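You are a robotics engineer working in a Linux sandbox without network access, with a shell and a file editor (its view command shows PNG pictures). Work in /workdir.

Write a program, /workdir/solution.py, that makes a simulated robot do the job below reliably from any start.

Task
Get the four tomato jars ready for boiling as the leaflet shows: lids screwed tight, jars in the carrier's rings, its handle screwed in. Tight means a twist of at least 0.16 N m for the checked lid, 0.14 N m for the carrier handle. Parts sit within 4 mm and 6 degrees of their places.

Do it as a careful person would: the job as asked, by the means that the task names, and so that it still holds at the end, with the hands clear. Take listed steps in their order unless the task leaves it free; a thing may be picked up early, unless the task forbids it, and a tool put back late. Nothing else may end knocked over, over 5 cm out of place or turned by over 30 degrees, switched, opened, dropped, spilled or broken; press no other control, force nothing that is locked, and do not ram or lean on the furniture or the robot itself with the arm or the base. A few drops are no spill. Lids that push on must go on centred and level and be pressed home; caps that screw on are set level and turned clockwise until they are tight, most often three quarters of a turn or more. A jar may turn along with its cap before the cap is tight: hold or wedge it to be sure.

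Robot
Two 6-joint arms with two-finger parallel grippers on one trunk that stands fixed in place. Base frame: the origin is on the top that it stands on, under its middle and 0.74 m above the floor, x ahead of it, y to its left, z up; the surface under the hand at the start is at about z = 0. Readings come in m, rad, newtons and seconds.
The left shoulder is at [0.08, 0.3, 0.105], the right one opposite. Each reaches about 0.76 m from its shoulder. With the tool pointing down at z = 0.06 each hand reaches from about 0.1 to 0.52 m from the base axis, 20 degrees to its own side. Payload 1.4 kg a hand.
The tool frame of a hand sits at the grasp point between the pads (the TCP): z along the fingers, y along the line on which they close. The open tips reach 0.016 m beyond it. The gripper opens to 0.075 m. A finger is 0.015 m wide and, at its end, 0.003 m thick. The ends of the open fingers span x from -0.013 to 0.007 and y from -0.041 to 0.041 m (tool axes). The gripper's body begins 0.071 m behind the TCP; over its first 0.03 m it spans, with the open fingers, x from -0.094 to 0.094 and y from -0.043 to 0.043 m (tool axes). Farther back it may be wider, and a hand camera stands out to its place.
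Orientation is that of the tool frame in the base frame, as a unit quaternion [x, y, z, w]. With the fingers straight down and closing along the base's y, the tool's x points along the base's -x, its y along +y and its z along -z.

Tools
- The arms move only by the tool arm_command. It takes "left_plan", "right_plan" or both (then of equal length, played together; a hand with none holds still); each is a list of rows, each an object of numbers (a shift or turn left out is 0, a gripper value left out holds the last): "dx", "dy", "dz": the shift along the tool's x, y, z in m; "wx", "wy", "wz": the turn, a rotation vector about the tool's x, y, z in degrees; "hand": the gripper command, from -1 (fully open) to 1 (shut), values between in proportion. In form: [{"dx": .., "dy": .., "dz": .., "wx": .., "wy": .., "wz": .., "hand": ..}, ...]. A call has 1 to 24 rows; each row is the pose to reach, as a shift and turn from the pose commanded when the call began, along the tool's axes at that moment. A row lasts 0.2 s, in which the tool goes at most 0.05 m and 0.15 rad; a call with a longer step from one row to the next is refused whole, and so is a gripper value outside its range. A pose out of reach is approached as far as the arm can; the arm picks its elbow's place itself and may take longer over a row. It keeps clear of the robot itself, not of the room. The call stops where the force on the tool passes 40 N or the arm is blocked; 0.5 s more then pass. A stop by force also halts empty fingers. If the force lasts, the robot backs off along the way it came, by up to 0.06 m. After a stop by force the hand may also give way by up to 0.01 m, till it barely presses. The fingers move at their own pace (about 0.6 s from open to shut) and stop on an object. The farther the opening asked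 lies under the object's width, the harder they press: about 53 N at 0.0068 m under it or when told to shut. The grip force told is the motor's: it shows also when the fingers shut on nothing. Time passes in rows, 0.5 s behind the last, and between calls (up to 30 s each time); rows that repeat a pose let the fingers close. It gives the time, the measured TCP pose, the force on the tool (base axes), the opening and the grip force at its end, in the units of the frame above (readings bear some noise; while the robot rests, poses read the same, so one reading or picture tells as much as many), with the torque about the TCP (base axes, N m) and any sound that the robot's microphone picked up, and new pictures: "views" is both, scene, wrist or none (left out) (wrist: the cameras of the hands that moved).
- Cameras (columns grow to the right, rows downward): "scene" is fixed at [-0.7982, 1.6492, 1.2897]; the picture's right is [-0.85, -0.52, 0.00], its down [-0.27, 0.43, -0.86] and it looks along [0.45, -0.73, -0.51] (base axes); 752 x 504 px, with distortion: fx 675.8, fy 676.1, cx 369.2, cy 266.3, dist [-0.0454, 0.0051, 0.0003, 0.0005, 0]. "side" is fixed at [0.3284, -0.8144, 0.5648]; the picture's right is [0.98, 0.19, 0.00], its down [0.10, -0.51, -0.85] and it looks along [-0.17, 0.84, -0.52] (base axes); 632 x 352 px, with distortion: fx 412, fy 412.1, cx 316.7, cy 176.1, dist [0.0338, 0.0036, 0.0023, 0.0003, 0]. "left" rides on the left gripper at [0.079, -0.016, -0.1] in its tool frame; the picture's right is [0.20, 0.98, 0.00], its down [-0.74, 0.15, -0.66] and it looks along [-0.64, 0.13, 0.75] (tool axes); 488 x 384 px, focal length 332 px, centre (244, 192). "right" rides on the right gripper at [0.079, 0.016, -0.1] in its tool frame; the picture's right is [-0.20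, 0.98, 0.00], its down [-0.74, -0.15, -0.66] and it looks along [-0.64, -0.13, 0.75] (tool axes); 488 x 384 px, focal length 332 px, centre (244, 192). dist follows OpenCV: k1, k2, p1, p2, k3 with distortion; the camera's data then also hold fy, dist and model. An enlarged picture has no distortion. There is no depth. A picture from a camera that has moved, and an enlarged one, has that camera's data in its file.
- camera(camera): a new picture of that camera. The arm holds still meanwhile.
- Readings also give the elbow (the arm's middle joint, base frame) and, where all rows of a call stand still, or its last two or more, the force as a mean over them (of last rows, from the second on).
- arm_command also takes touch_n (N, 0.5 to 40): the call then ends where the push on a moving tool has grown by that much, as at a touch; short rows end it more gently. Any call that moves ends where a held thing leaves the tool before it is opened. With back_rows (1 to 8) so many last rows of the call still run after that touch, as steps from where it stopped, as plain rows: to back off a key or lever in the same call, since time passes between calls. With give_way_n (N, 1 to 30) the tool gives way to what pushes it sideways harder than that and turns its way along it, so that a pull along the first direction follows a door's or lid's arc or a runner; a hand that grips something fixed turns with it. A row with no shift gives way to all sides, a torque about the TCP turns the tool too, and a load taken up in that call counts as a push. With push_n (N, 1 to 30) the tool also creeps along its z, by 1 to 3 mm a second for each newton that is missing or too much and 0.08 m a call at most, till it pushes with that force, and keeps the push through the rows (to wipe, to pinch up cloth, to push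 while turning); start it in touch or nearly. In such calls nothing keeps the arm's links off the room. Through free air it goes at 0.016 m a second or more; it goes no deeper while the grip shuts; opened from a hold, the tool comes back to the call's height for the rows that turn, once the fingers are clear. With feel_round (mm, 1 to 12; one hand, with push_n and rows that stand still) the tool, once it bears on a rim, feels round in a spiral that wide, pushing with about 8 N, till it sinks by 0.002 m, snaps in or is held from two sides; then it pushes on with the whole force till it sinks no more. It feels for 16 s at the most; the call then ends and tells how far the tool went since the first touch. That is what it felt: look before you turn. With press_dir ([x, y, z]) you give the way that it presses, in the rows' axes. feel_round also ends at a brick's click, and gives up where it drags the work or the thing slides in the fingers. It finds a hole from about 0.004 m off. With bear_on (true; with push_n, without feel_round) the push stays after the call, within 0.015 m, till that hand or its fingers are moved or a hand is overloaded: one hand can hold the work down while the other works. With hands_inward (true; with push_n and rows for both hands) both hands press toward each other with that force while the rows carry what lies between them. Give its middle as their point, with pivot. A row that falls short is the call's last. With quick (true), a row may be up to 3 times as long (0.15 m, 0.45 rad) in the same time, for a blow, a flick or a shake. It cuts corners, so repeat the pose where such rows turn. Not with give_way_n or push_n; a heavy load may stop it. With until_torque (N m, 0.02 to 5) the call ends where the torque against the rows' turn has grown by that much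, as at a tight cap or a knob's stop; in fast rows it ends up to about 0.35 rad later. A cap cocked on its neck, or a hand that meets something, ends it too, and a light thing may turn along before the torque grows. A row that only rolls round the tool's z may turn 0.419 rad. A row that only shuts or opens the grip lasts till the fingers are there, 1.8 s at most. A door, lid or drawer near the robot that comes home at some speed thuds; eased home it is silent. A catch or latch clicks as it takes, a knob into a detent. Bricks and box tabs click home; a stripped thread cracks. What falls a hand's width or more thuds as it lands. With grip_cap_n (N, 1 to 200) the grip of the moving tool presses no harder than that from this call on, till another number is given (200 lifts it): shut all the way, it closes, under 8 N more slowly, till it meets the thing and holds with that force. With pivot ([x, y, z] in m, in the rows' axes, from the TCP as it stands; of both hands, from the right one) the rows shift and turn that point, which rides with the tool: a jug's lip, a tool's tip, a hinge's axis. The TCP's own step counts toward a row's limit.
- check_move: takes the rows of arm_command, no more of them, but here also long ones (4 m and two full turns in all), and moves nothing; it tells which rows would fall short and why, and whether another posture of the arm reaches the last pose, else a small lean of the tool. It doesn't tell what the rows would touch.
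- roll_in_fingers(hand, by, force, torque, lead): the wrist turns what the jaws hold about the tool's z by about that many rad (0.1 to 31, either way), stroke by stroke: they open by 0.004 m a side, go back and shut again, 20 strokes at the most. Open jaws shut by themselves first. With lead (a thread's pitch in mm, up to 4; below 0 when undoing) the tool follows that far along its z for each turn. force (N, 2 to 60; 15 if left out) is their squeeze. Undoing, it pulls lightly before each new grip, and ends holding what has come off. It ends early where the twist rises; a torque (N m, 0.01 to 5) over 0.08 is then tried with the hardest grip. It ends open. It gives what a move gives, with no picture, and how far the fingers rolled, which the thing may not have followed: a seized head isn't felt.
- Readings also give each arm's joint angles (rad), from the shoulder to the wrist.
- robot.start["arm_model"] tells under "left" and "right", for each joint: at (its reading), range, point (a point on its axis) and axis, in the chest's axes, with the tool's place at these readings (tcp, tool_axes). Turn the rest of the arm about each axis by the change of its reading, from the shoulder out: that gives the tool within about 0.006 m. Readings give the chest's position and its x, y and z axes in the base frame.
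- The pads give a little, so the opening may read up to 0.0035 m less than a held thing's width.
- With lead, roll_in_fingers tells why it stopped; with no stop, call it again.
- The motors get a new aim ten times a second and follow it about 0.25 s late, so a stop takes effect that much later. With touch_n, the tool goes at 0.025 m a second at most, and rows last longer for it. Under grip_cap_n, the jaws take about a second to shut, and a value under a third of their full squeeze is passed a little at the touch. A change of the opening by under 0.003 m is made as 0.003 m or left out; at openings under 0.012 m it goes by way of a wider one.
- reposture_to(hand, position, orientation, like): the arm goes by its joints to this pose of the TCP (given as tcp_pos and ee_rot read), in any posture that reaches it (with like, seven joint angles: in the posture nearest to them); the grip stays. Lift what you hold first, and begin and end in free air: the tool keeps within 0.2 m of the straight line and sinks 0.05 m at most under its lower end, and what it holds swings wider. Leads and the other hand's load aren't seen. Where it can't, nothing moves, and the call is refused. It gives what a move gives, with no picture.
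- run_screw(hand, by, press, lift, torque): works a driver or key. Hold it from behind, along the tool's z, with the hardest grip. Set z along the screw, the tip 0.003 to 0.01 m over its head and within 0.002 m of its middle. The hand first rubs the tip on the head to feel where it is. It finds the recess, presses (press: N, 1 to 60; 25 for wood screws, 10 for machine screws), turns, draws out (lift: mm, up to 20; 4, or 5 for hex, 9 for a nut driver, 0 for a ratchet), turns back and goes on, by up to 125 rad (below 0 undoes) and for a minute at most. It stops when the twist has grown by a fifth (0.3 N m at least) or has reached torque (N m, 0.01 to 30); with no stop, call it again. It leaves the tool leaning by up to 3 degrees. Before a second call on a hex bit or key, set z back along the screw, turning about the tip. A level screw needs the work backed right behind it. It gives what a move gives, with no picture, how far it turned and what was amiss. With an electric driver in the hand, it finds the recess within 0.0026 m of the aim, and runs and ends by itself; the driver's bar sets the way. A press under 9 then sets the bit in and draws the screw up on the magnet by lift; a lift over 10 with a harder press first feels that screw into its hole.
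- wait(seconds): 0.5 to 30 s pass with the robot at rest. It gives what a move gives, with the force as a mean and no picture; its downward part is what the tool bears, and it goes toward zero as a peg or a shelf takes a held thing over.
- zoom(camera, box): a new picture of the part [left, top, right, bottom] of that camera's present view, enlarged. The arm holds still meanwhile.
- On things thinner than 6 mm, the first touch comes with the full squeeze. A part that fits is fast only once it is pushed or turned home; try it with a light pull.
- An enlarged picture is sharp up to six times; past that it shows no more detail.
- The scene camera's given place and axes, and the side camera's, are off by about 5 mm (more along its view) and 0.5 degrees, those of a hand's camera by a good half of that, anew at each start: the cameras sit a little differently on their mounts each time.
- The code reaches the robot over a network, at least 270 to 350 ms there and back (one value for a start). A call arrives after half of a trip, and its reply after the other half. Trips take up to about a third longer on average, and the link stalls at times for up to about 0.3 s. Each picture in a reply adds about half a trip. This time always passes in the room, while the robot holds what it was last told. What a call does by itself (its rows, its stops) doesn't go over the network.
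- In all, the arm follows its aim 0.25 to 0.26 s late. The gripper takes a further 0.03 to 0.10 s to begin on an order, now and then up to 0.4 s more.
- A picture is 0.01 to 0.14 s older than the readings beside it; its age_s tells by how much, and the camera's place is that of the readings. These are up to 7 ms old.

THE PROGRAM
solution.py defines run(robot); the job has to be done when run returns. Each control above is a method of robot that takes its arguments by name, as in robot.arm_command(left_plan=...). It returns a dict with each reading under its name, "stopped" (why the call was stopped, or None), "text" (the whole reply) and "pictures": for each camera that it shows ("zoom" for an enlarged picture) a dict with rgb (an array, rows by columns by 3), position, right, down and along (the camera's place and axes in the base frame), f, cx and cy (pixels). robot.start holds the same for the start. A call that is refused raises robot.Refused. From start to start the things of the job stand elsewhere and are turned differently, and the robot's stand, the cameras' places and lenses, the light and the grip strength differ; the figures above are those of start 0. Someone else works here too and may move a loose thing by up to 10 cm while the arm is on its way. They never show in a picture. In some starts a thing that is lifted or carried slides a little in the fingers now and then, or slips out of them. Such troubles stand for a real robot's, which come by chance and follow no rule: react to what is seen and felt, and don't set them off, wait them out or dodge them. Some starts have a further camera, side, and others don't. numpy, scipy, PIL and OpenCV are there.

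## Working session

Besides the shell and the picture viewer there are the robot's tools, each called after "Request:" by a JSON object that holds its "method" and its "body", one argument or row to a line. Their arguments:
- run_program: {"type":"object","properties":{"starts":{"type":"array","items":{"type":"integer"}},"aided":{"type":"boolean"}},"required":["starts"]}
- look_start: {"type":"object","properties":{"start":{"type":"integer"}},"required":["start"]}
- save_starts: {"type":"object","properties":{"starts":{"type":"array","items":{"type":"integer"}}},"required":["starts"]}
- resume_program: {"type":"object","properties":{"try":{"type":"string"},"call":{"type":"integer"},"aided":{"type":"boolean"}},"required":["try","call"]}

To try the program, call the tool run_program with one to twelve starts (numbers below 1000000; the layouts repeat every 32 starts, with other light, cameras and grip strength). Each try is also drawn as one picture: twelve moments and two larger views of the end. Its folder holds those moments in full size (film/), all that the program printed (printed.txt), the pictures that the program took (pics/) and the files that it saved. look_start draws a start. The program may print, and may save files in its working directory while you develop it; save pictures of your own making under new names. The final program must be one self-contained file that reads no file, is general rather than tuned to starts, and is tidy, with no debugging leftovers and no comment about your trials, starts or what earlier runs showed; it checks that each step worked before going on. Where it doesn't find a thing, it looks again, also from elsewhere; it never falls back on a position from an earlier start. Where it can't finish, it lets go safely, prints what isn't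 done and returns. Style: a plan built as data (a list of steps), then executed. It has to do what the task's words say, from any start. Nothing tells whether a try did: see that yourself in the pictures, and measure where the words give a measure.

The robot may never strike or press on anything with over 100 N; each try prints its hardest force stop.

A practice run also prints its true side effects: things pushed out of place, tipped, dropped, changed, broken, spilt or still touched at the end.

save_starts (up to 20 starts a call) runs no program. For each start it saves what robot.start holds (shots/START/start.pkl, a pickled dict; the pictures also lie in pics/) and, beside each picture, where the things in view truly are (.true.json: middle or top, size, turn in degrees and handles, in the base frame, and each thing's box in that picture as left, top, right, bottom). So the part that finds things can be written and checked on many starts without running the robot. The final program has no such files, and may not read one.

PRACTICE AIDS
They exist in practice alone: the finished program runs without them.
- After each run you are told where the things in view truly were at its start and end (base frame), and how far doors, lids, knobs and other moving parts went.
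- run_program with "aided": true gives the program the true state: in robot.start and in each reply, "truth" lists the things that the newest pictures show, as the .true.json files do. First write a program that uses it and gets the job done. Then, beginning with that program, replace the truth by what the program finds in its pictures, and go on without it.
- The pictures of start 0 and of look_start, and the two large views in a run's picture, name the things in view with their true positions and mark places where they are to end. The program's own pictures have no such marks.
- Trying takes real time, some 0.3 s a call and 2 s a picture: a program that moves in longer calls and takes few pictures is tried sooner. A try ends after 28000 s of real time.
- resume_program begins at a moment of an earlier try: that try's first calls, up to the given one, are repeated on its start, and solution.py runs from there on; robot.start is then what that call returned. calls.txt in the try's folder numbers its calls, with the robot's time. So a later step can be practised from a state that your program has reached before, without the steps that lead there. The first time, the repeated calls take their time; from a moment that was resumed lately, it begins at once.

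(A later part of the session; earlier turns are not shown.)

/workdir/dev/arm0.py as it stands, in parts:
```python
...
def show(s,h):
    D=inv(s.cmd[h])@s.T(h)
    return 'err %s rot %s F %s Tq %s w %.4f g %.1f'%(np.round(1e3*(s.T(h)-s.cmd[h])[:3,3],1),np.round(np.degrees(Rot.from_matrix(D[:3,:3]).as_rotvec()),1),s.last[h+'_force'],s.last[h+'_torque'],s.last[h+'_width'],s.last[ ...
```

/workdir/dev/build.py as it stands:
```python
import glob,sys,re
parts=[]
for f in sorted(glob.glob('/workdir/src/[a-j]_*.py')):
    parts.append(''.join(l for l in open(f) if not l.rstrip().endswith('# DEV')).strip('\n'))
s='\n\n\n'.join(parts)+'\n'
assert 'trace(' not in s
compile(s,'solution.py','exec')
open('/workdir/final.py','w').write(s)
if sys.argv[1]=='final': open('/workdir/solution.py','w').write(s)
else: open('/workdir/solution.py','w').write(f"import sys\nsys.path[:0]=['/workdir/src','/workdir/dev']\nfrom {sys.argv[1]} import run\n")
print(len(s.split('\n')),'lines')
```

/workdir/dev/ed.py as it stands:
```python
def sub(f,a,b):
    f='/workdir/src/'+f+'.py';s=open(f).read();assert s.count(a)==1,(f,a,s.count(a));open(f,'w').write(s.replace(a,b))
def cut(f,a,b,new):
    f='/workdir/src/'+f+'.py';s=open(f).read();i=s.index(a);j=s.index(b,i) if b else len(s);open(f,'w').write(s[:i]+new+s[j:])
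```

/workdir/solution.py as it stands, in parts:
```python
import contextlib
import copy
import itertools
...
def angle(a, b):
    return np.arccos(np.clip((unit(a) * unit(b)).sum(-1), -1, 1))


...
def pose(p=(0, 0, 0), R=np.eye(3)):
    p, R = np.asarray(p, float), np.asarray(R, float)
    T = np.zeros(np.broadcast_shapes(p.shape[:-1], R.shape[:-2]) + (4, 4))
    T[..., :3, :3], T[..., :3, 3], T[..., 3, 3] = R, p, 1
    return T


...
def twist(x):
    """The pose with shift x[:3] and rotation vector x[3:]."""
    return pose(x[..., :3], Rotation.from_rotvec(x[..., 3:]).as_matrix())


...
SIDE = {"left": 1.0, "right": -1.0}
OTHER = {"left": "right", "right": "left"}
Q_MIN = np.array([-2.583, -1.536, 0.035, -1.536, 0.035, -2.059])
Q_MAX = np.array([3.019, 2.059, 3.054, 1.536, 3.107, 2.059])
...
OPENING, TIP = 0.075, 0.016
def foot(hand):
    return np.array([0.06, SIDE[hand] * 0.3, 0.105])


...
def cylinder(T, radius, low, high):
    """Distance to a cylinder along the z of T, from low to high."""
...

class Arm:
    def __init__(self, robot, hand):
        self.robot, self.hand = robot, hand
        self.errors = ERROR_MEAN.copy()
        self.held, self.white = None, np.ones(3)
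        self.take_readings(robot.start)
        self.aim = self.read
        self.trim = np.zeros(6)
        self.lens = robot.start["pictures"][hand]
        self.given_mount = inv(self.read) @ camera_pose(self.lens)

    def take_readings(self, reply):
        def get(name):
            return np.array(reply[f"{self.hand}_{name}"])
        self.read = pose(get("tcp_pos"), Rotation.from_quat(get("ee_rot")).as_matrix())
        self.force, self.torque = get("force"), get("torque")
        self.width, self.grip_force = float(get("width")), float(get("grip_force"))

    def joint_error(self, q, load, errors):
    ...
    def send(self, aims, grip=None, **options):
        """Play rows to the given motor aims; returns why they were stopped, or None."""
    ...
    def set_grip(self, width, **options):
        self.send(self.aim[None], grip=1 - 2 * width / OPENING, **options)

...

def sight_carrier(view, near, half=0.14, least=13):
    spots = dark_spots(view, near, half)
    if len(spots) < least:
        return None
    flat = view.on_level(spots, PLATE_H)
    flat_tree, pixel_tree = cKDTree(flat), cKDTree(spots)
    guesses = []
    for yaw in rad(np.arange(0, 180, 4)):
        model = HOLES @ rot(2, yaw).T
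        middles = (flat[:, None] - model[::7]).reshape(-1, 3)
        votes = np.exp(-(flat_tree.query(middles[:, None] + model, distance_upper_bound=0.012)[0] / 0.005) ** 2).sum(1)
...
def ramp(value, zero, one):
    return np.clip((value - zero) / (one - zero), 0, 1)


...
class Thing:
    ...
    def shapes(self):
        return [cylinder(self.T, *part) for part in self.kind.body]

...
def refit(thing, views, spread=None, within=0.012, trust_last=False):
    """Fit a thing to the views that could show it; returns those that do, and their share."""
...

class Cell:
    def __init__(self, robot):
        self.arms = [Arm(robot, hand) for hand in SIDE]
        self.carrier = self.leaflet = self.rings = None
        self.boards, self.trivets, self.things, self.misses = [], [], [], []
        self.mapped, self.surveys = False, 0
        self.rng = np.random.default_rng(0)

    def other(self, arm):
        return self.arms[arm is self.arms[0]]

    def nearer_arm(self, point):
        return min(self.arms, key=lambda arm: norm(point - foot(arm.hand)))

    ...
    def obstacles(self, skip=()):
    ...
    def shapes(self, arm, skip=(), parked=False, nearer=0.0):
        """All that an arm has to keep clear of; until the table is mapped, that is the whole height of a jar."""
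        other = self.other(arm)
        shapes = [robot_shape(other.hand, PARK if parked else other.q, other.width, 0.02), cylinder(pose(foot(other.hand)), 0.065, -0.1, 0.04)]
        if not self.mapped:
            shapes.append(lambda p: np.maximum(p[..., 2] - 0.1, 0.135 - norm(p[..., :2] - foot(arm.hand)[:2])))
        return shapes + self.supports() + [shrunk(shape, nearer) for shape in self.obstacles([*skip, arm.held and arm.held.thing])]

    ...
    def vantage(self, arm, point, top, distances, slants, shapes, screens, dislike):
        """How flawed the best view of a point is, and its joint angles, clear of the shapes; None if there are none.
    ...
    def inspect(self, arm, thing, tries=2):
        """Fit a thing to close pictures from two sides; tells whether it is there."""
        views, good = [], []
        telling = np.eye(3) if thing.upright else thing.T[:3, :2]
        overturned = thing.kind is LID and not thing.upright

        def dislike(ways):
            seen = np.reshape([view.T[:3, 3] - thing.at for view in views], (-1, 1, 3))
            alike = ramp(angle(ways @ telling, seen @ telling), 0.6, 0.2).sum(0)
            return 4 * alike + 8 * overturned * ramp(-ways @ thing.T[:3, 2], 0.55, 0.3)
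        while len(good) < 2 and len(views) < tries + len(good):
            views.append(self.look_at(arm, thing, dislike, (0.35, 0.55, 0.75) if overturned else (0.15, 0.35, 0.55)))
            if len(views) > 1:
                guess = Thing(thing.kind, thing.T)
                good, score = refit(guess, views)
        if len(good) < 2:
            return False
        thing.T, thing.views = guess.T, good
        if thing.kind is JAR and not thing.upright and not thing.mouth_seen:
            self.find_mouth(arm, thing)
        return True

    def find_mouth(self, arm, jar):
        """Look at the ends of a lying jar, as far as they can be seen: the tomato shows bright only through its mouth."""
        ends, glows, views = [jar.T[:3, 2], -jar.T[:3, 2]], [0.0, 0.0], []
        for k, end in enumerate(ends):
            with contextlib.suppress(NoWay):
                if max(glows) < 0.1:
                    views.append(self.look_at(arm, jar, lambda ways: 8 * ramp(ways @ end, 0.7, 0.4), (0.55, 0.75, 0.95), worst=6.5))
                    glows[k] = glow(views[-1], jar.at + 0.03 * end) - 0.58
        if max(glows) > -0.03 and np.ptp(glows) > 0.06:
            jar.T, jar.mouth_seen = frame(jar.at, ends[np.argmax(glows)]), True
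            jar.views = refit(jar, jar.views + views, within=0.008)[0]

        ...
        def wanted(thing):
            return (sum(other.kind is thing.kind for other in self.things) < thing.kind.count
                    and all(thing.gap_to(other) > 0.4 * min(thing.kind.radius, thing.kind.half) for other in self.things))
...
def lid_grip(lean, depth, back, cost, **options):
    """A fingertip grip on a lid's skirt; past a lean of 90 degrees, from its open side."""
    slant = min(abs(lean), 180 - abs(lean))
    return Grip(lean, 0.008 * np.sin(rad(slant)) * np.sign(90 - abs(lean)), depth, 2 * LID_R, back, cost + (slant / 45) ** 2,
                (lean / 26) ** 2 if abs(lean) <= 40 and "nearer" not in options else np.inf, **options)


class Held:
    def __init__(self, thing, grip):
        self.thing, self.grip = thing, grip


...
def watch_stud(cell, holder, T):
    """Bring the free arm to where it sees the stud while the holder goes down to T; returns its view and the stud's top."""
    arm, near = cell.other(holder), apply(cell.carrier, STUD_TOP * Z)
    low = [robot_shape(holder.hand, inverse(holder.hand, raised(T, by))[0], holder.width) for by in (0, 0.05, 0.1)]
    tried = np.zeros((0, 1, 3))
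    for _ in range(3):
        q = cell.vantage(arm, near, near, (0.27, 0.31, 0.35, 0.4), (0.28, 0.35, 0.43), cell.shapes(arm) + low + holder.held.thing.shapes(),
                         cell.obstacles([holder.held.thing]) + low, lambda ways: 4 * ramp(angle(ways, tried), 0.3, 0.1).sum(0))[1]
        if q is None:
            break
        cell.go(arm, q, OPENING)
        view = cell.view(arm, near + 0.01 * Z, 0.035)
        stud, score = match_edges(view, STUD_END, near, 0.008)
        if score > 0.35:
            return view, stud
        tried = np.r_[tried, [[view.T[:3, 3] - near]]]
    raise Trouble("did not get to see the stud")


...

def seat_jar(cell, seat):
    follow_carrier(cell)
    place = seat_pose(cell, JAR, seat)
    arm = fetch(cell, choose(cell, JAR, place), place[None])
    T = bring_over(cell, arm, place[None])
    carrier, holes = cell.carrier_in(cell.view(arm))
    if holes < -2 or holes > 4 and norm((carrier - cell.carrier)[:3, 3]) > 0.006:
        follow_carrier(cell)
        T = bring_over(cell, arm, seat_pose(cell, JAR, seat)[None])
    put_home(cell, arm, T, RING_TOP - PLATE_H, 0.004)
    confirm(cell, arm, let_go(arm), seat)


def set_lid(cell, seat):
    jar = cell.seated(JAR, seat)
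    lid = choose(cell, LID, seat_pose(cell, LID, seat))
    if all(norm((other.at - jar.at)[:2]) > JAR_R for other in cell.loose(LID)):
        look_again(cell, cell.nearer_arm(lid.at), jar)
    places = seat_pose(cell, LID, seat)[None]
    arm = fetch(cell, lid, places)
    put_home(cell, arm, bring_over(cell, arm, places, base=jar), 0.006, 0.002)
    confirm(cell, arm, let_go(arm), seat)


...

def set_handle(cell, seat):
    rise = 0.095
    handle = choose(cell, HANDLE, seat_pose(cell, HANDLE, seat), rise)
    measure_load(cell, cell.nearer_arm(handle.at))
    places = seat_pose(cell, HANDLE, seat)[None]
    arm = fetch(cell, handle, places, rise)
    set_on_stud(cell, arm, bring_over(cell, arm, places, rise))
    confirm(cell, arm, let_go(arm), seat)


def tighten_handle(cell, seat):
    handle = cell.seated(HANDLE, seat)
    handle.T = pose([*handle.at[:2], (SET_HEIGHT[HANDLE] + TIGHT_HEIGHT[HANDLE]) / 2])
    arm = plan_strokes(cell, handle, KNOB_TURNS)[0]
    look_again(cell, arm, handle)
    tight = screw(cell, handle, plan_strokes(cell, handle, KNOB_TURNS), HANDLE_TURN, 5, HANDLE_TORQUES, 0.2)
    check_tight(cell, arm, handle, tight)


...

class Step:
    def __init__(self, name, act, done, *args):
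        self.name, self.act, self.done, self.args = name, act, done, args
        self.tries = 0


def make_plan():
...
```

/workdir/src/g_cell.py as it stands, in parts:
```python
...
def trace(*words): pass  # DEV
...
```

```bash
cd /workdir && python3 - <<'E'
import ast,re,collections
s=open('solution.py').read();t=ast.parse(s)
words=collections.Counter(re.findall(r'[A-Za-z_]\w*',re.sub(r'""".*?"""|#.*','',s)))
defs=[n.name for n in ast.walk(t) if isinstance(n,(ast.FunctionDef,ast.ClassDef))]
glob=[x.id for n in t.body if isinstance(n,ast.Assign) for x in ast.walk(n.targets[0]) if isinstance(x,ast.Name)]
print('unused',[d for d in defs+glob if words[d]<2])
st={n.attr for n in ast.walk(t) if isinstance(n,ast.Attribute) and isinstance(n.ctx,ast.Store)}
ld={n.attr for n in ast.walk(t) if isinstance(n,ast.Attribute) and isinstance(n.ctx,ast.Load)}
print('attr never read',st-ld)
for f in ast.walk(t):
    if isinstance(f,ast.FunctionDef):
        L={n.id for n in ast.walk(f) if isinstance(n,ast.Name) and isinstance(n.ctx,ast.Load)}
        S={n.id for n in ast.walk(f) if isinstance(n,ast.Name) and isinstance(n.ctx,ast.Store)}|{a.arg for a in f.args.args}
        u=S-L-{'_','self'}
        if u: print(f.name,u)
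E
awk 'length($0)>135 {print FNR": "$0}' solution.py; grep -n "#" solution.py | grep -v -- "-----" | cut -c1-170; grep -n "set_grip(" solution.py
```

```text
unused ['run', 'OTHER']
attr never read {'tight', 'grip_force', 'down', 'torque'}
recover {'misses'}
__init__ {'total'}
inspect {'score'}
267: GUARDS = np.array([(0.06, s * 0.3 + y, z, r) for s in (1, -1) for y, z, r in [(-0.07, 0.02, 0.055), (0.07, 0.02, 0.055), (0, 0.1, 0.061)]])
1320:         shapes = [robot_shape(other.hand, PARK if parked else other.q, other.width, 0.02), cylinder(pose(foot(other.hand)), 0.065, -0.1, 0.04)]
1474:                 if score > 0.1 and wanted(thing) and (score > 0.55 or self.inspect(self.nearer_arm(thing.at), thing) and wanted(thing)):
1528:     LID: [lid_grip(lean, 0.0125, 0.035, 0) for lean in (0, 10, -10, 20, -20, 30, -30, 40, -38, 50, -50, 132, -132, 140, -140, 150, -150, 180)],
1891:         q = cell.vantage(arm, near, near, (0.27, 0.31, 0.35, 0.4), (0.28, 0.35, 0.43), cell.shapes(arm) + low + holder.held.thing.shapes(),
2161:         view = cell.look_at(cell.nearer_arm(mark.at), mark, lambda ways: 4 * ramp(angle(ways, seen), 0.3, 0.1).sum(0), (0.05, 0.15, 0.3), True)
2284:         carrier, hits, misses = max((track_carrier(view, cell.carrier, cell.empty_rings()) for view in views), key=lambda found: found[1])
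13:# The parts (m)
28:# Poses: 4 x 4 matrices, singly or in stacks
113:# Arm kinematics
193:# Free space: the robot as spheres, the things round it as distance functions
266:# Going by its readings, the robot keeps its hands out of these spheres round the arms' feet.
333:        # Two trees of ways grow from the ends, by steps that tend upward and into open space, until they meet.
350:# An arm with its camera. Poses are true ones; the arm's errors are taken out here.
353:# Joint offsets (6), joint give for each N m (6), camera mount (6), shift and turn of the work space (6).
588:# The carrier's drain holes: they place the carrier and calibrate the arms
749:# Colours
827:# Fitting outlines. A model lists cylinders along z: radius, low, high, colour.
828:# Without length it is a disc; with low above high, a disc sunk under a rim.
835:# Bare steel mirrors the table along its edges, so it looks thinner than it is.
992:# The kinds of parts, and finding them in pictures from above
1186:    # An overturned lid is as golden as the floor beyond the table's edge.
1226:# What is known of the table, and moving and looking about over it
1238:SKIM = 0.005  # flat supports count as this much lower, since fingertips have to come close to them
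1480:# Grips, and choosing which arm takes a part how, and where to
1540:# Fingertip grips for a part that lies against something.
1549:# Grips for turning, and for holding a jar still in its ring.
1710:# Picking up, setting down and screwing
1713:FAST, SLOW = 0.1, 0.035  # rad a row, along a thread and at its end
2019:# The steps of the job
2025:LID_TORQUES, HANDLE_TORQUES = (0.3, 0.55), (0.25, 0.32)  # N m, with a margin for the friction of the joints
570:    def set_grip(self, width, **options):
1745:    arm.set_grip(grip.width - 0.01)
1747:        arm.set_grip(grip.opening)
2268:                arm.set_grip(max(arm.width, min(arm.width + 0.016, OPENING)))
```

```bash
cd /workdir/dev && python3 - <<'E'
from ed import *
sub('a_geom','import contextlib\n','''"""Gets four tomato jars ready for boiling, in the leaflet's order: jars into the carrier's rings, lids, handle.

The hand cameras find everything; the carrier's drain holes show them how far the arms' readings are off.
make_plan lists the steps. Each one checks its result by sight and feel, and after a trouble the hands are
emptied, the table is looked over again and the step is tried anew.
"""

import contextlib
''')
sub('a_geom','OTHER = {"left": "right", "right": "left"}\n','')
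sub('b_space','''GUARDS = np.array([(0.06, s * 0.3 + y, z, r) for s in (1, -1) for y, z, r in''','''GUARDS = np.array([(0.06, s * 0.3 + y, z, r) for s in (1, -1)
                   for y, z, r in''')
sub('c_arm','''        self.force, self.torque = get("force"), get("torque")
        self.width, self.grip_force = float(get("width")), float(get("grip_force"))
''','''        self.force, self.width = get("force"), float(get("width"))
        self.torque, self.grip_force = get("torque"), float(get("grip_force"))  # DEV
''')
sub('c_arm','''    def set_grip(self, width, **options):
        self.send(self.aim[None], grip=1 - 2 * width / OPENING, **options)''','''    def set_grip(self, width):
        self.send(self.aim[None], grip=1 - 2 * width / OPENING)''')
sub('c_arm','''class Arm:
''','''class Arm:
    """One arm: read is the tool's pose by the readings, T its true pose, and aim what the motors were last told."""

''')
sub('g_cell','''class Cell:
''','''class Cell:
    """Both arms, and all that has been found on the table."""

''')
sub('g_cell','''other.width, 0.02), cylinder(pose(foot(other.hand))''','''other.width, 0.02),
                  cylinder(pose(foot(other.hand))''')
sub('g_cell','''                good, score = refit(guess, views)
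                trace("inspect", guess, len(views), len(good), round(score, 2))  # DEV''','''                good = refit(guess, views)[0]
                trace("inspect", guess, len(views), len(good))  # DEV''')
sub('g_cell','''            with contextlib.suppress(NoWay):
                if score > 0.1 and wanted(thing) and (score > 0.55 or self.inspect(self.nearer_arm(thing.at), thing) and wanted(thing)):
''','''            if score <= 0.1 or not wanted(thing):
                continue
            with contextlib.suppress(NoWay):
                if score > 0.55 or self.inspect(self.nearer_arm(thing.at), thing) and wanted(thing):
''')
sub('h_plan','''[lid_grip(lean, 0.0125, 0.035, 0) for lean in (0,''','''[lid_grip(lean, 0.0125, 0.035, 0)
          for lean in (0,''')
sub('h_plan','''class Held:
''','''class Held:
    """What a hand holds, and how."""

''')
sub('i_skill','''        q = cell.vantage(arm, near, near, (0.27, 0.31, 0.35, 0.4), (0.28, 0.35, 0.43), cell.shapes(arm) + low + holder.held.thing.shapes(),
                         cell.obstacles([holder.held.thing]) + low, lambda ways: 4 * ramp(angle(ways, tried), 0.3, 0.1).sum(0))[1]''',
'''        q = cell.vantage(arm, near, near, (0.27, 0.31, 0.35, 0.4), (0.28, 0.35, 0.43), shapes, screens,
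                         lambda ways: 4 * ramp(angle(ways, tried), 0.3, 0.1).sum(0))[1]''')
sub('i_skill','''    tried = np.zeros((0, 1, 3))
''','''    shapes, screens = cell.shapes(arm) + low + holder.held.thing.shapes(), cell.obstacles([holder.held.thing]) + low
    tried = np.zeros((0, 1, 3))
''')
sub('j_main','''.sum(0), (0.05, 0.15, 0.3), True)''','''.sum(0),
                            (0.05, 0.15, 0.3), wide=True)''')
sub('j_main','carrier, hits, misses = max(','carrier, hits, _ = max(')
sub('j_main','''class Step:
''','''class Step:
    """One step of the plan: what to do, and how to tell that it is done."""

''')
sub('j_main','''def seat_jar(cell, seat):
''','''def seat_jar(cell, seat):
    """Stand a jar in a ring; the carrier is looked at again just before, in case it has been moved."""
''')
sub('j_main','''def set_lid(cell, seat):
''','''def set_lid(cell, seat):
    """Set a lid level on a jar's neck."""
''')
sub('j_main','''def set_handle(cell, seat):
''','''def set_handle(cell, seat):
    """Stand the handle on the stud between the four jars."""
''')
sub('j_main','''def tighten_handle(cell, seat):
''','''def tighten_handle(cell, seat):
    """The weight of the full carrier holds it still against the handle's twist."""
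''')
sub('d_calib','''def sight_carrier(view, near, half=0.14, least=13):
''','''def sight_carrier(view, near, half=0.14, least=13):
    """A sighting of the empty carrier round a place; None if too few of its holes show."""
''')
E
python3 build.py final; awk 'length($0)>135 {print FNR": "$0}' ../solution.py; head -12 ../solution.py; python3 -c "
import sys; sys.path.insert(0,'/workdir'); import solution; print([s.name for s in solution.make_plan()])"; cp ../solution.py final_044.txt
```

```text
2357 lines
"""Gets four tomato jars ready for boiling, in the leaflet's order: jars into the carrier's rings, lids, handle.

The hand cameras find everything; the carrier's drain holes show them how far the arms' readings are off.
make_plan lists the steps. Each one checks its result by sight and feel, and after a trouble the hands are
emptied, the table is looked over again and the step is tried anew.
"""

import contextlib
import copy
import itertools

import cv2
['find the carrier and the parts', 'stand jar 1 in its ring', 'stand jar 2 in its ring', 'stand jar 3 in its ring', 'stand jar 4 in its ring', 'set lid 1 on its jar', 'screw lid 1 down', 'tighten lid 1', 'set lid 2 on its jar', 'screw lid 2 down', 'tighten lid 2', 'set lid 3 on its jar', 'screw lid 3 down', 'tighten lid 3', 'set lid 4 on its jar', 'screw lid 4 down', 'tighten lid 4', 'set the handle on its stud', 'screw the handle tight']
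```

Request:
{"method": "run_program", "body": {
  "starts": [1007,1009,1010,1014,1015,1017,1018,1026,1031,1037,1040,1053]
}}

```text
start 1007: the program ran to its end; ended at 1777 s after 853 calls; force stops 0; side effects: none; picture: runs/044_start1007/film.png
truly, at the start (base frame, m): jar carrier middle [0.285, 0.069, 0.016], turned 99.0 degrees; tomato jar middle [0.221, 0.398, 0.051], turned 19.0 degrees; tomato jar middle [0.275, 0.229, 0.051], turned 128.0 degrees; tomato jar middle [0.219, 0.307, 0.051], turned -3.0 degrees; tomato jar middle [0.419, 0.262, 0.051], turned 124.0 degrees; checked lid middle [0.306, -0.192, 0.016], turned -81.0 degrees; checked lid middle [0.231, -0.184, 0.016], turned 176.0 degrees; checked lid middle [0.42, -0.101, 0.016], turned 12.0 degrees; checked lid middle [0.444, -0.243, 0.016], turned 9.0 degrees; carrier handle middle [0.368, -0.229, 0.019], turned -146.0 degrees; jar board middle [0.3, 0.327, 0.005], turned -83.0 degrees; lid board middle [0.346, -0.162, 0.011], turned -93.0 degrees; trivet base middle [0.575, 0.417, 0.011], turned -90.0 degrees; preserves leaflet middle [0.595, 0.077, 0.133], turned -90.0 degrees; pressure plate middle [0.325, -0.301, -0.244], turned -90.0 degrees; brass washer middle [0.235, -0.303, -0.25], turned -90.0 degrees
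truly, at the end (base frame, m): jar carrier middle [0.286, 0.069, 0.016], turned 99.0 degrees; tomato jar middle [0.241, 0.103, 0.05], turned -36.0 degrees; tomato jar middle [0.332, 0.035, 0.05], turned -40.0 degrees; tomato jar middle [0.318, 0.115, 0.05], turned 70.0 degrees; tomato jar middle [0.253, 0.022, 0.05], turned 41.0 degrees; checked lid middle [0.318, 0.115, 0.087], turned -8.0 degrees; checked lid middle [0.253, 0.022, 0.087], turned -57.0 degrees; checked lid middle [0.332, 0.035, 0.087], turned 106.0 degrees; checked lid middle [0.241, 0.103, 0.087], turned 140.0 degrees; carrier handle middle [0.286, 0.069, 0.078], turned -147.0 degrees; jar board middle [0.3, 0.327, 0.005], turned -83.0 degrees; lid board middle [0.346, -0.162, 0.011], turned -93.0 degrees
All done.

start 1009: the program ran to its end; ended at 1787 s after 872 calls; force stops 0; side effects: none; picture: runs/044_start1009/film.png
truly, at the start (base frame, m): jar carrier middle [0.293, -0.087, 0.016], turned 171.0 degrees; tomato jar middle [0.232, 0.234, 0.051], turned 7.0 degrees; tomato jar middle [0.225, 0.1, 0.051], turned 136.0 degrees; tomato jar middle [0.376, 0.214, 0.051], turned 56.0 degrees; tomato jar middle [0.336, 0.088, 0.051], turned 16.0 degrees; checked lid middle [0.245, -0.269, 0.016], turned 92.0 degrees; checked lid middle [0.214, -0.374, 0.016], turned -109.0 degrees; checked lid middle [0.418, -0.289, 0.016], turned 96.0 degrees; checked lid middle [0.448, -0.431, 0.016], turned -91.0 degrees; carrier handle middle [0.383, -0.402, 0.024], turned 11.0 degrees; lid board middle [0.335, -0.342, 0.011], turned -98.0 degrees; jar board middle [0.339, 0.187, 0.005], turned -93.0 degrees; trivet base middle [0.575, 0.267, 0.011], turned -90.0 degrees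; preserves leaflet middle [0.601, -0.072, 0.133], turned -90.0 degrees
truly, at the end (base frame, m): jar carrier middle [0.295, -0.087, 0.016], turned 170.0 degrees; tomato jar middle [0.263, -0.042, 0.05], turned -58.0 degrees; tomato jar middle [0.249, -0.119, 0.05], turned 34.0 degrees; tomato jar middle [0.342, -0.056, 0.05], turned -149.0 degrees; tomato jar middle [0.328, -0.133, 0.05], turned -41.0 degrees; checked lid middle [0.328, -0.133, 0.087], turned 155.0 degrees; checked lid middle [0.342, -0.056, 0.087], turned -66.0 degrees; checked lid middle [0.249, -0.119, 0.087], turned 10.0 degrees; checked lid middle [0.263, -0.042, 0.087], turned 75.0 degrees; carrier handle middle [0.295, -0.087, 0.078], turned -168.0 degrees; lid board middle [0.335, -0.342, 0.011], turned -98.0 degrees; jar board middle [0.339, 0.187, 0.005], turned -93.0 degrees
All done.

start 1010: the program ran to its end; ended at 2096 s after 982 calls; force stops 0; side effects: none; picture: runs/044_start1010/film.png
truly, at the start (base frame, m): jar carrier middle [0.282, 0.135, 0.016], turned -168.0 degrees; tomato jar middle [0.224, 0.417, 0.051], turned -19.0 degrees; tomato jar middle [0.249, 0.314, 0.051], turned 152.0 degrees; tomato jar middle [0.42, 0.446, 0.051], turned 8.0 degrees; tomato jar middle [0.425, 0.322, 0.051], turned -114.0 degrees; checked lid middle [0.247, -0.092, 0.016], turned -90.0 degrees; checked lid middle [0.189, -0.183, 0.013], turned -25.0 degrees; checked lid middle [0.337, -0.092, 0.016], turned -50.0 degrees; checked lid middle [0.472, -0.145, 0.013], turned -96.0 degrees; carrier handle middle [0.439, -0.227, 0.019], turned -6.0 degrees; jar board middle [0.323, 0.4, 0.005], turned -78.0 degrees; lid board middle [0.332, -0.142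, 0.011], turned -90.0 degrees; preserves leaflet middle [0.595, 0.127, 0.133], turned -90.0 degrees; trivet base middle [0.575, 0.467, 0.011], turned -90.0 degrees; pressure plate middle [0.325, -0.251, -0.244], turned -90.0 degrees; brass washer middle [0.235, -0.253, -0.25], turned -90.0 degrees
truly, at the end (base frame, m): jar carrier middle [0.282, 0.134, 0.016], turned -168.0 degrees; tomato jar middle [0.312, 0.181, 0.05], turned -5.0 degrees; tomato jar middle [0.331, 0.103, 0.05], turned -30.0 degrees; tomato jar middle [0.233, 0.165, 0.05], turned 116.0 degrees; tomato jar middle [0.25, 0.086, 0.05], turned -57.0 degrees; checked lid middle [0.25, 0.086, 0.087], turned 8.0 degrees; checked lid middle [0.312, 0.181, 0.087], turned 12.0 degrees; checked lid middle [0.331, 0.103, 0.087], turned 25.0 degrees; checked lid middle [0.233, 0.165, 0.087], turned 124.0 degrees; carrier handle middle [0.282, 0.134, 0.078], turned -152.0 degrees; jar board middle [0.323, 0.4, 0.005], turned -78.0 degrees; lid board middle [0.332, -0.142, 0.011], turned -90.0 degrees
Trying to stand jar 1 in its ring: the jar slipped out of the fingers.
Trying to set lid 1 on its jar: the lid is no longer where it was.
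All done.

start 1014: the program ran to its end; ended at 1798 s after 857 calls; force stops 0; side effects: none; picture: runs/044_start1014/film.png
truly, at the start (base frame, m): jar carrier middle [0.262, 0.027, 0.016], turned 15.0 degrees; tomato jar middle [0.297, 0.333, 0.051], turned 129.0 degrees; tomato jar middle [0.208, 0.373, 0.051], turned -175.0 degrees; tomato jar middle [0.422, 0.324, 0.051], turned 0.0 degrees; tomato jar middle [0.382, 0.208, 0.051], turned -36.0 degrees; checked lid middle [0.404, -0.326, 0.016], turned 176.0 degrees; checked lid middle [0.221, -0.253, 0.016], turned -116.0 degrees; checked lid middle [0.195, -0.168, 0.016], turned -2.0 degrees; checked lid middle [0.415, -0.169, 0.016], turned -13.0 degrees; carrier handle middle [0.382, -0.259, 0.024], turned 1.0 degrees; jar board middle [0.335, 0.277, 0.005], turned -90.0 degrees; lid board middle [0.311, -0.243, 0.011], turned -90.0 degrees; trivet base middle [0.575, 0.367, 0.011], turned -90.0 degrees; preserves leaflet middle [0.59, 0.01, 0.133], turned -91.0 degrees
truly, at the end (base frame, m): jar carrier middle [0.263, 0.026, 0.016], turned 15.0 degrees; tomato jar middle [0.234, -0.022, 0.05], turned -144.0 degrees; tomato jar middle [0.216, 0.055, 0.05], turned -171.0 degrees; tomato jar middle [0.292, 0.074, 0.05], turned -107.0 degrees; tomato jar middle [0.313, -0.002, 0.05], turned -113.0 degrees; checked lid middle [0.216, 0.055, 0.087], turned 147.0 degrees; checked lid middle [0.292, 0.074, 0.087], turned 98.0 degrees; checked lid middle [0.313, -0.002, 0.087], turned 152.0 degrees; checked lid middle [0.234, -0.022, 0.087], turned -44.0 degrees; carrier handle middle [0.263, 0.026, 0.078], turned -155.0 degrees; jar board middle [0.335, 0.277, 0.005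], turned -90.0 degrees; lid board middle [0.311, -0.243, 0.011], turned -90.0 degrees
All done.

start 1015: the program ran to its end; ended at 1779 s after 849 calls; force stops 0; side effects: none; picture: runs/044_start1015/film.png
truly, at the start (base frame, m): jar carrier middle [0.331, -0.014, 0.016], turned -97.0 degrees; tomato jar middle [0.309, 0.278, 0.051], turned -113.0 degrees; tomato jar middle [0.313, 0.146, 0.051], turned -16.0 degrees; tomato jar middle [0.431, 0.31, 0.051], turned -139.0 degrees; tomato jar middle [0.424, 0.151, 0.051], turned -104.0 degrees; checked lid middle [0.451, -0.332, 0.016], turned -92.0 degrees; checked lid middle [0.278, -0.313, 0.016], turned -141.0 degrees; checked lid middle [0.244, -0.186, 0.016], turned 41.0 degrees; checked lid middle [0.355, -0.379, 0.014], turned 89.0 degrees; carrier handle middle [0.451, -0.205, 0.019], turned 75.0 degrees; lid board middle [0.335, -0.273, 0.011], turned -90.0 degrees; jar board middle [0.334, 0.238, 0.005], turned -83.0 degrees; trivet base middle [0.575, 0.317, 0.011], turned -90.0 degrees; preserves leaflet middle [0.595, -0.012, 0.133], turned -90.0 degrees; stave board middle [0.215, 0.267, -0.252], turned -90.0 degrees; hoop board middle [0.215, -0.313, -0.26], turned -90.0 degrees
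truly, at the end (base frame, m): jar carrier middle [0.334, -0.012, 0.016], turned -98.0 degrees; tomato jar middle [0.288, -0.047, 0.05], turned -3.0 degrees; tomato jar middle [0.368, -0.059, 0.05], turned 161.0 degrees; tomato jar middle [0.3, 0.032, 0.05], turned 73.0 degrees; tomato jar middle [0.379, 0.023, 0.05], turned 127.0 degrees; checked lid middle [0.288, -0.047, 0.087], turned 83.0 degrees; checked lid middle [0.379, 0.023, 0.087], turned 82.0 degrees; checked lid middle [0.368, -0.059, 0.087], turned 135.0 degrees; checked lid middle [0.3, 0.032, 0.087], turned -50.0 degrees; carrier handle middle [0.334, -0.012, 0.078], turned -159.0 degrees; lid board middle [0.335, -0.273, 0.011], turned -90.0 degrees; jar board middle [0.334, 0.238, 0.005], turned -83.0 degrees
All done.

start 1017: the program ran to its end; ended at 1936 s after 910 calls; force stops 0; side effects: none; picture: runs/044_start1017/film.png
truly, at the start (base frame, m): jar carrier middle [0.28, 0.124, 0.016], turned 55.0 degrees; tomato jar middle [0.297, 0.423, 0.051], turned 164.0 degrees; tomato jar middle [0.258, 0.316, 0.051], turned -40.0 degrees; tomato jar middle [0.407, 0.455, 0.051], turned 128.0 degrees; tomato jar middle [0.395, 0.327, 0.051], turned -90.0 degrees; checked lid middle [0.225, -0.064, 0.016], turned -180.0 degrees; checked lid middle [0.15, -0.176, 0.006], turned -164.0 degrees; checked lid middle [0.453, -0.094, 0.016], turned -164.0 degrees; checked lid middle [0.373, -0.089, 0.016], turned 108.0 degrees; carrier handle middle [0.453, -0.214, 0.019], turned -42.0 degrees; jar board middle [0.335, 0.377, 0.005], turned -90.0 degrees; lid board middle [0.335, -0.123, 0.011], turned -90.0 degrees; preserves leaflet middle [0.595, 0.127, 0.133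], turned -90.0 degrees; trivet base middle [0.575, 0.467, 0.011], turned -90.0 degrees; brass washer middle [0.235, -0.253, -0.25], turned -90.0 degrees; wing nut middle [0.17, -0.243, -0.238], turned -90.0 degrees
truly, at the end (base frame, m): jar carrier middle [0.283, 0.122, 0.016], turned 56.0 degrees; tomato jar middle [0.228, 0.11, 0.05], turned 147.0 degrees; tomato jar middle [0.294, 0.065, 0.05], turned -16.0 degrees; tomato jar middle [0.273, 0.179, 0.05], turned -86.0 degrees; tomato jar middle [0.339, 0.133, 0.05], turned 58.0 degrees; checked lid middle [0.294, 0.065, 0.087], turned 69.0 degrees; checked lid middle [0.273, 0.179, 0.087], turned -88.0 degrees; checked lid middle [0.228, 0.11, 0.087], turned -32.0 degrees; checked lid middle [0.339, 0.133, 0.087], turned 165.0 degrees; carrier handle middle [0.283, 0.122, 0.078], turned -145.0 degrees; jar board middle [0.335, 0.377, 0.005], turned -90.0 degrees; lid board middle [0.335, -0.123, 0.011], turned -90.0 degrees
Trying to tighten lid 3: found no free way for the right arm.
All done.

start 1018: the program ran to its end; ended at 1766 s after 840 calls; force stops 0; side effects: none; picture: runs/044_start1018/film.png
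truly, at the start (base frame, m): jar carrier middle [0.259, 0.065, 0.016], turned -83.0 degrees; tomato jar middle [0.252, 0.4, 0.051], turned 99.0 degrees; tomato jar middle [0.25, 0.292, 0.051], turned -36.0 degrees; tomato jar middle [0.389, 0.422, 0.051], turned -100.0 degrees; tomato jar middle [0.361, 0.282, 0.051], turned 24.0 degrees; checked lid middle [0.201, -0.091, 0.016], turned -144.0 degrees; checked lid middle [0.16, -0.24, 0.013], turned 91.0 degrees; checked lid middle [0.343, -0.122, 0.016], turned 45.0 degrees; checked lid middle [0.329, -0.273, 0.015], turned 18.0 degrees; carrier handle middle [0.416, -0.215, 0.02], turned -61.0 degrees; jar board middle [0.285, 0.327, 0.005], turned -90.0 degrees; lid board middle [0.298, -0.167, 0.011], turned -93.0 degrees; trivet base middle [0.525, 0.417, 0.011], turned -90.0 degrees; preserves leaflet middle [0.545, 0.077, 0.133], turned -90.0 degrees
truly, at the end (base frame, m): jar carrier middle [0.259, 0.062, 0.016], turned -82.0 degrees; tomato jar middle [0.295, 0.109, 0.05], turned 109.0 degrees; tomato jar middle [0.304, 0.027, 0.05], turned -10.0 degrees; tomato jar middle [0.212, 0.096, 0.05], turned 9.0 degrees; tomato jar middle [0.226, 0.017, 0.05], turned 90.0 degrees; checked lid middle [0.304, 0.027, 0.087], turned 144.0 degrees; checked lid middle [0.295, 0.109, 0.087], turned -12.0 degrees; checked lid middle [0.226, 0.017, 0.087], turned -153.0 degrees; checked lid middle [0.212, 0.096, 0.087], turned -139.0 degrees; carrier handle middle [0.259, 0.062, 0.078], turned -87.0 degrees; jar board middle [0.285, 0.327, 0.005], turned -90.0 degrees; lid board middle [0.298, -0.167, 0.011], turned -93.0 degrees; trivet base middle [0.525, 0.417, 0.011], turned -90.0 degrees
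All done.

start 1026: the program ran to its end; ended at 2126 s after 945 calls; force stops 0; side effects: none; picture: runs/044_start1026/film.png
truly, at the start (base frame, m): jar carrier middle [0.335, 0.026, 0.016], turned -90.0 degrees; tomato jar middle [0.149, 0.291, 0.027], turned -89.0 degrees; tomato jar middle [0.336, 0.125, 0.04], turned 3.0 degrees; tomato jar middle [0.355, 0.34, 0.051], turned -7.0 degrees; tomato jar middle [0.431, 0.202, 0.051], turned -114.0 degrees; checked lid middle [0.255, -0.192, 0.016], turned 8.0 degrees; checked lid middle [0.147, -0.194, 0.006], turned 142.0 degrees; checked lid middle [0.385, -0.231, 0.016], turned 45.0 degrees; checked lid middle [0.392, -0.33, 0.014], turned 87.0 degrees; carrier handle middle [0.405, -0.13, 0.019], turned 88.0 degrees; jar board middle [0.335, 0.277, 0.005], turned -90.0 degrees; lid board middle [0.335, -0.223, 0.011], turned -90.0 degrees; trivet base middle [0.575, 0.367, 0.011], turned -90.0 degrees; preserves leaflet middle [0.589, 0.046, 0.133], turned -92.0 degrees
truly, at the end (base frame, m): jar carrier middle [0.337, 0.026, 0.016], turned -91.0 degrees; tomato jar middle [0.297, 0.068, 0.05], turned -113.0 degrees; tomato jar middle [0.377, -0.016, 0.05], turned 139.0 degrees; tomato jar middle [0.378, 0.067, 0.05], turned 123.0 degrees; tomato jar middle [0.297, -0.014, 0.05], turned -154.0 degrees; checked lid middle [0.377, -0.016, 0.087], turned 61.0 degrees; checked lid middle [0.378, 0.067, 0.087], turned -95.0 degrees; checked lid middle [0.297, -0.014, 0.087], turned -161.0 degrees; checked lid middle [0.297, 0.068, 0.087], turned 172.0 degrees; carrier handle middle [0.337, 0.026, 0.078], turned 169.0 degrees; jar board middle [0.337, 0.277, 0.005], turned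 -90.0 degrees; lid board middle [0.335, -0.223, 0.011], turned -90.0 degrees
All done.

start 1031: the program ran to its end; ended at 2002 s after 901 calls; force stops 0; side effects: none; picture: runs/044_start1031/film.png
truly, at the start (base frame, m): jar carrier middle [0.322, -0.145, 0.016], turned 171.0 degrees; tomato jar middle [0.219, 0.196, 0.051], turned -113.0 degrees; tomato jar middle [0.12, -0.092, 0.028], turned -76.0 degrees; tomato jar middle [0.333, 0.203, 0.051], turned 26.0 degrees; tomato jar middle [0.236, 0.076, 0.051], turned 80.0 degrees; checked lid middle [0.16, -0.279, 0.013], turned 122.0 degrees; checked lid middle [0.025, -0.449, 0.006], turned 172.0 degrees; checked lid middle [0.399, -0.323, 0.016], turned 86.0 degrees; checked lid middle [0.293, -0.465, 0.016], turned 74.0 degrees; carrier handle middle [0.383, -0.396, 0.02], turned -47.0 degrees; lid board middle [0.285, -0.373, 0.011], turned -90.0 degrees; trivet base middle [0.525, 0.217, 0.011], turned -90.0 degrees; preserves leaflet middle [0.545, -0.123, 0.133], turned -90.0 degrees; jar board middle [0.277, 0.129, 0.005], turned -86.0 degrees
truly, at the end (base frame, m): jar carrier middle [0.325, -0.144, 0.016], turned 172.0 degrees; tomato jar middle [0.369, -0.109, 0.05], turned 117.0 degrees; tomato jar middle [0.291, -0.096, 0.05], turned 6.0 degrees; tomato jar middle [0.28, -0.177, 0.05], turned 80.0 degrees; tomato jar middle [0.36, -0.189, 0.05], turned -12.0 degrees; checked lid middle [0.28, -0.177, 0.087], turned -27.0 degrees; checked lid middle [0.291, -0.096, 0.087], turned -176.0 degrees; checked lid middle [0.36, -0.189, 0.087], turned -11.0 degrees; checked lid middle [0.369, -0.109, 0.087], turned -89.0 degrees; carrier handle middle [0.325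, -0.144, 0.078], turned 132.0 degrees; lid board middle [0.285, -0.373, 0.011], turned -90.0 degrees; jar board middle [0.277, 0.129, 0.005], turned -86.0 degrees
All done.

start 1037: the program ran to its end; ended at 2017 s after 961 calls; force stops 0; side effects: none; picture: runs/044_start1037/film.png
truly, at the start (base frame, m): jar carrier middle [0.35, 0.087, 0.016], turned 74.0 degrees; tomato jar middle [0.285, 0.498, 0.027], turned -3.0 degrees; tomato jar middle [0.3, 0.268, 0.051], turned 147.0 degrees; tomato jar middle [0.252, 0.354, 0.051], turned -163.0 degrees; tomato jar middle [0.411, 0.259, 0.051], turned -113.0 degrees; checked lid middle [0.197, -0.147, 0.014], turned -91.0 degrees; checked lid middle [0.237, -0.254, 0.016], turned 51.0 degrees; checked lid middle [0.452, -0.076, 0.013], turned 104.0 degrees; checked lid middle [0.366, -0.245, 0.016], turned 62.0 degrees; carrier handle middle [0.471, -0.227, 0.02], turned -36.0 degrees; jar board middle [0.335, 0.327, 0.005], turned -90.0 degrees; lid board middle [0.335, -0.173, 0.011], turned -90.0 degrees; trivet base middle [0.575, 0.417, 0.011], turned -90.0 degrees; preserves leaflet middle [0.596, 0.063, 0.133], turned -90.0 degrees
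truly, at the end (base frame, m): jar carrier middle [0.351, 0.086, 0.016], turned 74.0 degrees; tomato jar middle [0.323, 0.133, 0.05], turned -35.0 degrees; tomato jar middle [0.401, 0.116, 0.05], turned -112.0 degrees; tomato jar middle [0.301, 0.056, 0.05], turned 1.0 degrees; tomato jar middle [0.38, 0.037, 0.05], turned 174.0 degrees; checked lid middle [0.401, 0.116, 0.087], turned 162.0 degrees; checked lid middle [0.323, 0.133, 0.087], turned 106.0 degrees; checked lid middle [0.38, 0.037, 0.087], turned 165.0 degrees; checked lid middle [0.301, 0.056, 0.087], turned 147.0 degrees; carrier handle middle [0.351, 0.086, 0.078], turned -81.0 degrees; jar board middle [0.335, 0.327, 0.005], turned -90.0 degrees; lid board middle [0.335, -0.173, 0.011], turned -90.0 degrees
All done.

start 1040: the program ran to its end; ended at 2525 s after 1248 calls; force stops 0; side effects: none; picture: runs/044_start1040/film.png
truly, at the start (base frame, m): jar carrier middle [0.383, 0.136, 0.016], turned -4.0 degrees; tomato jar middle [0.211, 0.395, 0.051], turned 21.0 degrees; tomato jar middle [0.265, 0.297, 0.051], turned 95.0 degrees; tomato jar middle [0.337, 0.541, 0.028], turned 4.0 degrees; tomato jar middle [0.352, 0.317, 0.051], turned 64.0 degrees; checked lid middle [0.272, -0.014, 0.013], turned -161.0 degrees; checked lid middle [0.212, -0.156, 0.016], turned -28.0 degrees; checked lid middle [0.415, -0.019, 0.015], turned 148.0 degrees; checked lid middle [0.35, -0.181, 0.016], turned 51.0 degrees; carrier handle middle [0.199, -0.025, 0.014], turned -122.0 degrees; jar board middle [0.327, 0.379, 0.005], turned -90.0 degrees; lid board middle [0.335, -0.123, 0.011], turned -90.0 degrees; preserves leaflet middle [0.595, 0.127, 0.133], turned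 -90.0 degrees; trivet base middle [0.575, 0.467, 0.011], turned -90.0 degrees
truly, at the end (base frame, m): jar carrier middle [0.387, 0.135, 0.016], turned -6.0 degrees; tomato jar middle [0.342, 0.098, 0.05], turned 177.0 degrees; tomato jar middle [0.43, 0.172, 0.05], turned 164.0 degrees; tomato jar middle [0.35, 0.177, 0.05], turned -121.0 degrees; tomato jar middle [0.421, 0.09, 0.05], turned 6.0 degrees; checked lid middle [0.43, 0.172, 0.087], turned -180.0 degrees; checked lid middle [0.35, 0.177, 0.087], turned 108.0 degrees; checked lid middle [0.421, 0.09, 0.087], turned -166.0 degrees; checked lid middle [0.342, 0.098, 0.087], turned 177.0 degrees; carrier handle middle [0.387, 0.135, 0.078], turned -172.0 degrees; jar board middle [0.327, 0.379, 0.005], turned -90.0 degrees; lid board middle [0.335, -0.123, 0.011], turned -90.0 degrees
Trying to stand jar 4 in its ring: the jar slipped out of the fingers.
Trying to set the handle on its stud: the handle did not find its stud.
All done.

start 1053: the program ran to its end; ended at 2404 s after 1058 calls; force stops 0; side effects: none; picture: runs/044_start1053/film.png
truly, at the start (base frame, m): jar carrier middle [0.24, 0.095, 0.016], turned -87.0 degrees; tomato jar middle [0.144, 0.345, 0.028], turned 89.0 degrees; tomato jar middle [0.338, 0.379, 0.051], turned -171.0 degrees; tomato jar middle [0.443, 0.546, 0.027], turned -3.0 degrees; tomato jar middle [0.362, 0.213, 0.028], turned 178.0 degrees; checked lid middle [0.25, -0.073, 0.016], turned -90.0 degrees; checked lid middle [0.22, -0.21, 0.015], turned -97.0 degrees; checked lid middle [0.433, -0.131, 0.017], turned -121.0 degrees; checked lid middle [0.298, -0.177, 0.016], turned 18.0 degrees; carrier handle middle [0.435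, -0.219, 0.019], turned -35.0 degrees; jar board middle [0.335, 0.377, 0.005], turned -90.0 degrees; lid board middle [0.335, -0.123, 0.011], turned -90.0 degrees; trivet base middle [0.575, 0.467, 0.011], turned -90.0 degrees; preserves leaflet middle [0.591, 0.099, 0.133], turned -88.0 degrees
truly, at the end (base frame, m): jar carrier middle [0.241, 0.093, 0.016], turned -88.0 degrees; tomato jar middle [0.199, 0.13, 0.05], turned -149.0 degrees; tomato jar middle [0.284, 0.056, 0.05], turned 85.0 degrees; tomato jar middle [0.281, 0.136, 0.05], turned -43.0 degrees; tomato jar middle [0.204, 0.051, 0.05], turned -71.0 degrees; checked lid middle [0.284, 0.056, 0.087], turned -30.0 degrees; checked lid middle [0.199, 0.13, 0.087], turned -144.0 degrees; checked lid middle [0.204, 0.051, 0.087], turned -95.0 degrees; checked lid middle [0.281, 0.136, 0.087], turned 85.0 degrees; carrier handle middle [0.241, 0.093, 0.078], turned -80.0 degrees; jar board middle [0.335, 0.377, 0.005], turned -90.0 degrees; lid board middle [0.335, -0.123, 0.011], turned -90.0 degrees
Trying to set lid 2 on its jar: the lid is no longer where it was.
All done.
```

```bash
cd /workdir && ls runs/044_start1040; cat runs/044_start1040/printed.txt | head; cat dev/lt.py; cd dev; python3 lt.py 037 2>&1 | cut -c1-220 | head -30
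```

```text
calls.txt
film
film.png
pics
printed.txt
solution.py
Trying to stand jar 4 in its ring: the jar slipped out of the fingers.
Trying to set the handle on its stud: the handle did not find its stud.
All done.
# lid turn relative to its jar after each stroke
import pickle,sys,glob,numpy as np
for d in sorted(glob.glob(f'/workdir/runs/{sys.argv[1]}_start*')):
    L=pickle.load(open(d+'/log.pkl','rb'));N=[l for l in open(d+'/notes.txt') if len(l.split())>3 and l.split()[1][0]=='c'];b=int(N[0].split()[1][1:]) if 'STEP' in N[0] else 0;o=[];step=''
    def rel(n,p):
        a,j=[min([x for x in L[n]['truth'] if x['name'].endswith(k)],key=lambda x:np.linalg.norm(p-x['centre'])) for k in('lid','jar')];return a['yaw']-j['yaw'],j['yaw'],np.array(a['centre'])
    for l in N:
        w=l.split();n=int(w[1][1:])-b
        if w[3] in('STEP','MARK'):
            step=l
            if o and 'tighten lid' in l: o.append('||')
            elif o and 'screw lid' not in l: print(d.split('start')[-1],*o);o=[]
        if w[3]=='confirm' and w[4].startswith('lid') and 'True True' in l: r0,j0,p=rel(n,np.array(l.split('[')[1].split(']')[0].split(),float)/1e3)
        if w[3]=='stroke' and 'lid' in step:
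            r,j,p=rel(n,p);k=[i for i,x in enumerate(w) if x[0]=='g' and x[1:].isdigit()][0]
            o.append('%d(%s%s j%d)'%((r0-r)%360,w[k+1],'' if w[k+2]=='None' else '!'+w[k-2][1:],(j0-j+180)%360-180));j0=j
33 122(123 j1) 244(123 j0) 253(33!-0.02 j24) 253(5 j6) || 269(18!-0.01 j1) 270(1!0.01 j0)
33 123(124 j0) 245(123 j1) 252(39 j34) || 267(16!-0.17 j-1) 270(5!-0.10 j1)
33 122(123 j1) 245(123 j0) 253(38 j29) || 270(18!-0.03 j0) 270(3!-0.03 j0)
33 124(123 j0) 245(122 j1) 252(39 j32) || 270(20!-0.11 j0) 270(9!0.03 j1) 270(10!-0.02 j0)
34 122(123 j0) 244(122 j1) 251(40 j33) || 265(15!-0.07 j1) 270(7!-0.01 j0) 269(6!-0.08 j1)
34 122(123 j0) 243(123 j0) 253(39 j27) || 271(18!-0.10 j0) 270(1!-0.06 j1)
34 121(123 j1) 243(123 j1) 254(39 j27) || 270(17!-0.01 j0) 270(1!0.00 j0)
34 123(123 j0) 245(122 j1) 253(39 j31) || 270(18!0.03 j0) 270(1!-0.12 j0)
35 123(123 j0) 244(123 j1) 265(39 j22) || 285(20!-0.04 j0) 285(2!-0.10 j1)
35 121(122 j1) 242(122 j1) 255(12!-0.02 j0) 256(21!-0.02 j19) 256(2!0.04 j3) || 270(14!-0.06 j0) 270(1!-0.02 j0)
35 120(123 j3) 242(122 j0) 251(12!-0.05 j3) 253(4!-0.03 j2) || 269(16!0.00 j-2) 269(0!-0.01 j1)
35 121(122 j1) 242(123 j1) 251(40 j31) || 267(17!-0.21 j0) 270(2!-0.05 j0)
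39 123(123 j0) 245(123 j0) 254(39 j29) || 271(19!-0.08 j1) 270(18!-0.03 j1) 271(7!-0.04 j0) 271(5!-0.03 j0)
39 122(122 j0) 243(123 j1) 252(39 j31) || 269(21!-0.16 j1) 270(2!0.04 j1)
39 123(123 j0) 245(122 j0) 253(40 j31) || 265(13!-0.02 j1) 270(8!-0.08 j1) 270(2!-0.08 j1)
39 122(123 j0) 244(123 j1) 255(13!-0.06 j5) 256(24!-0.01 j22) || 266(10!-0.20 j0) 270(5!-0.01 j0)
40 123(123 j0) 245(122 j1) 252(39 j32) || 270(19!-0.11 j1) 269(12!-0.04 j2) 270(11!-0.02 j0) 270(12!0.02 j0)
40 123(123 j1) 248(123 j0) 254(39 j33) || 264(11!-0.05 j0) 270(11!-0.05 j0) 270(12!-0.02 j0) 270(2!-0.08 j0)
40 122(123 j1) 245(123 j0) 251(39 j30) || 269(19!-0.09 j0) 270(5!-0.01 j0) 269(5!-0.03 j1)
40 123(123 j0) 247(123 j0) 255(39 j32) || 270(18!-0.08 j1) 271(10!0.00 j0) 271(11!-0.13 j0) 271(11!-0.02 j0)
45 123(123 j0) 245(122 j0) 254(39 j29) || 270(20!-0.16 j1) 270(1!-0.02 j1)
45 122(123 j0) 244(123 j0) 255(38 j27) || 265(10!-0.08 j0) 269(16!-0.12 j1) 270(15!-0.06 j0) 270(3!-0.04 j1)
45 122(123 j1) 246(123 j0) 252(39 j32) || 270(22!-0.03 j0) 270(2!-0.07 j0)
45 122(123 j1) 242(123 j2) 254(39 j27) || 271(18!-0.09 j1) 271(0!-0.03 j0)
48 124(123 j0) 246(122 j0) 255(40 j31) || 271(16!-0.13 j0) 270(2!-0.09 j1)
48 116(117 j0) 232(117 j1) 253(50 j29) || 269(17!-0.14 j-1) 269(1!0.00 j1)
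48 122(123 j1) 244(123 j0) 250(39 j32) || 269(19!-0.04 j0) 269(0!-0.05 j0)
48 121(123 j2) 242(123 j1) 251(39 j27) || 270(20!-0.13 j0) 270(1!-0.02 j1)
51 121(123 j1) 241(122 j1) 253(39 j25) || 263(10!-0.13 j1) 270(9!-0.12 j0) 270(1!-0.11 j1)
51 117(117 j0) 234(117 j1) 251(50 j32) || 270(19!-0.02 j0) 270(0!-0.06 j0)
```

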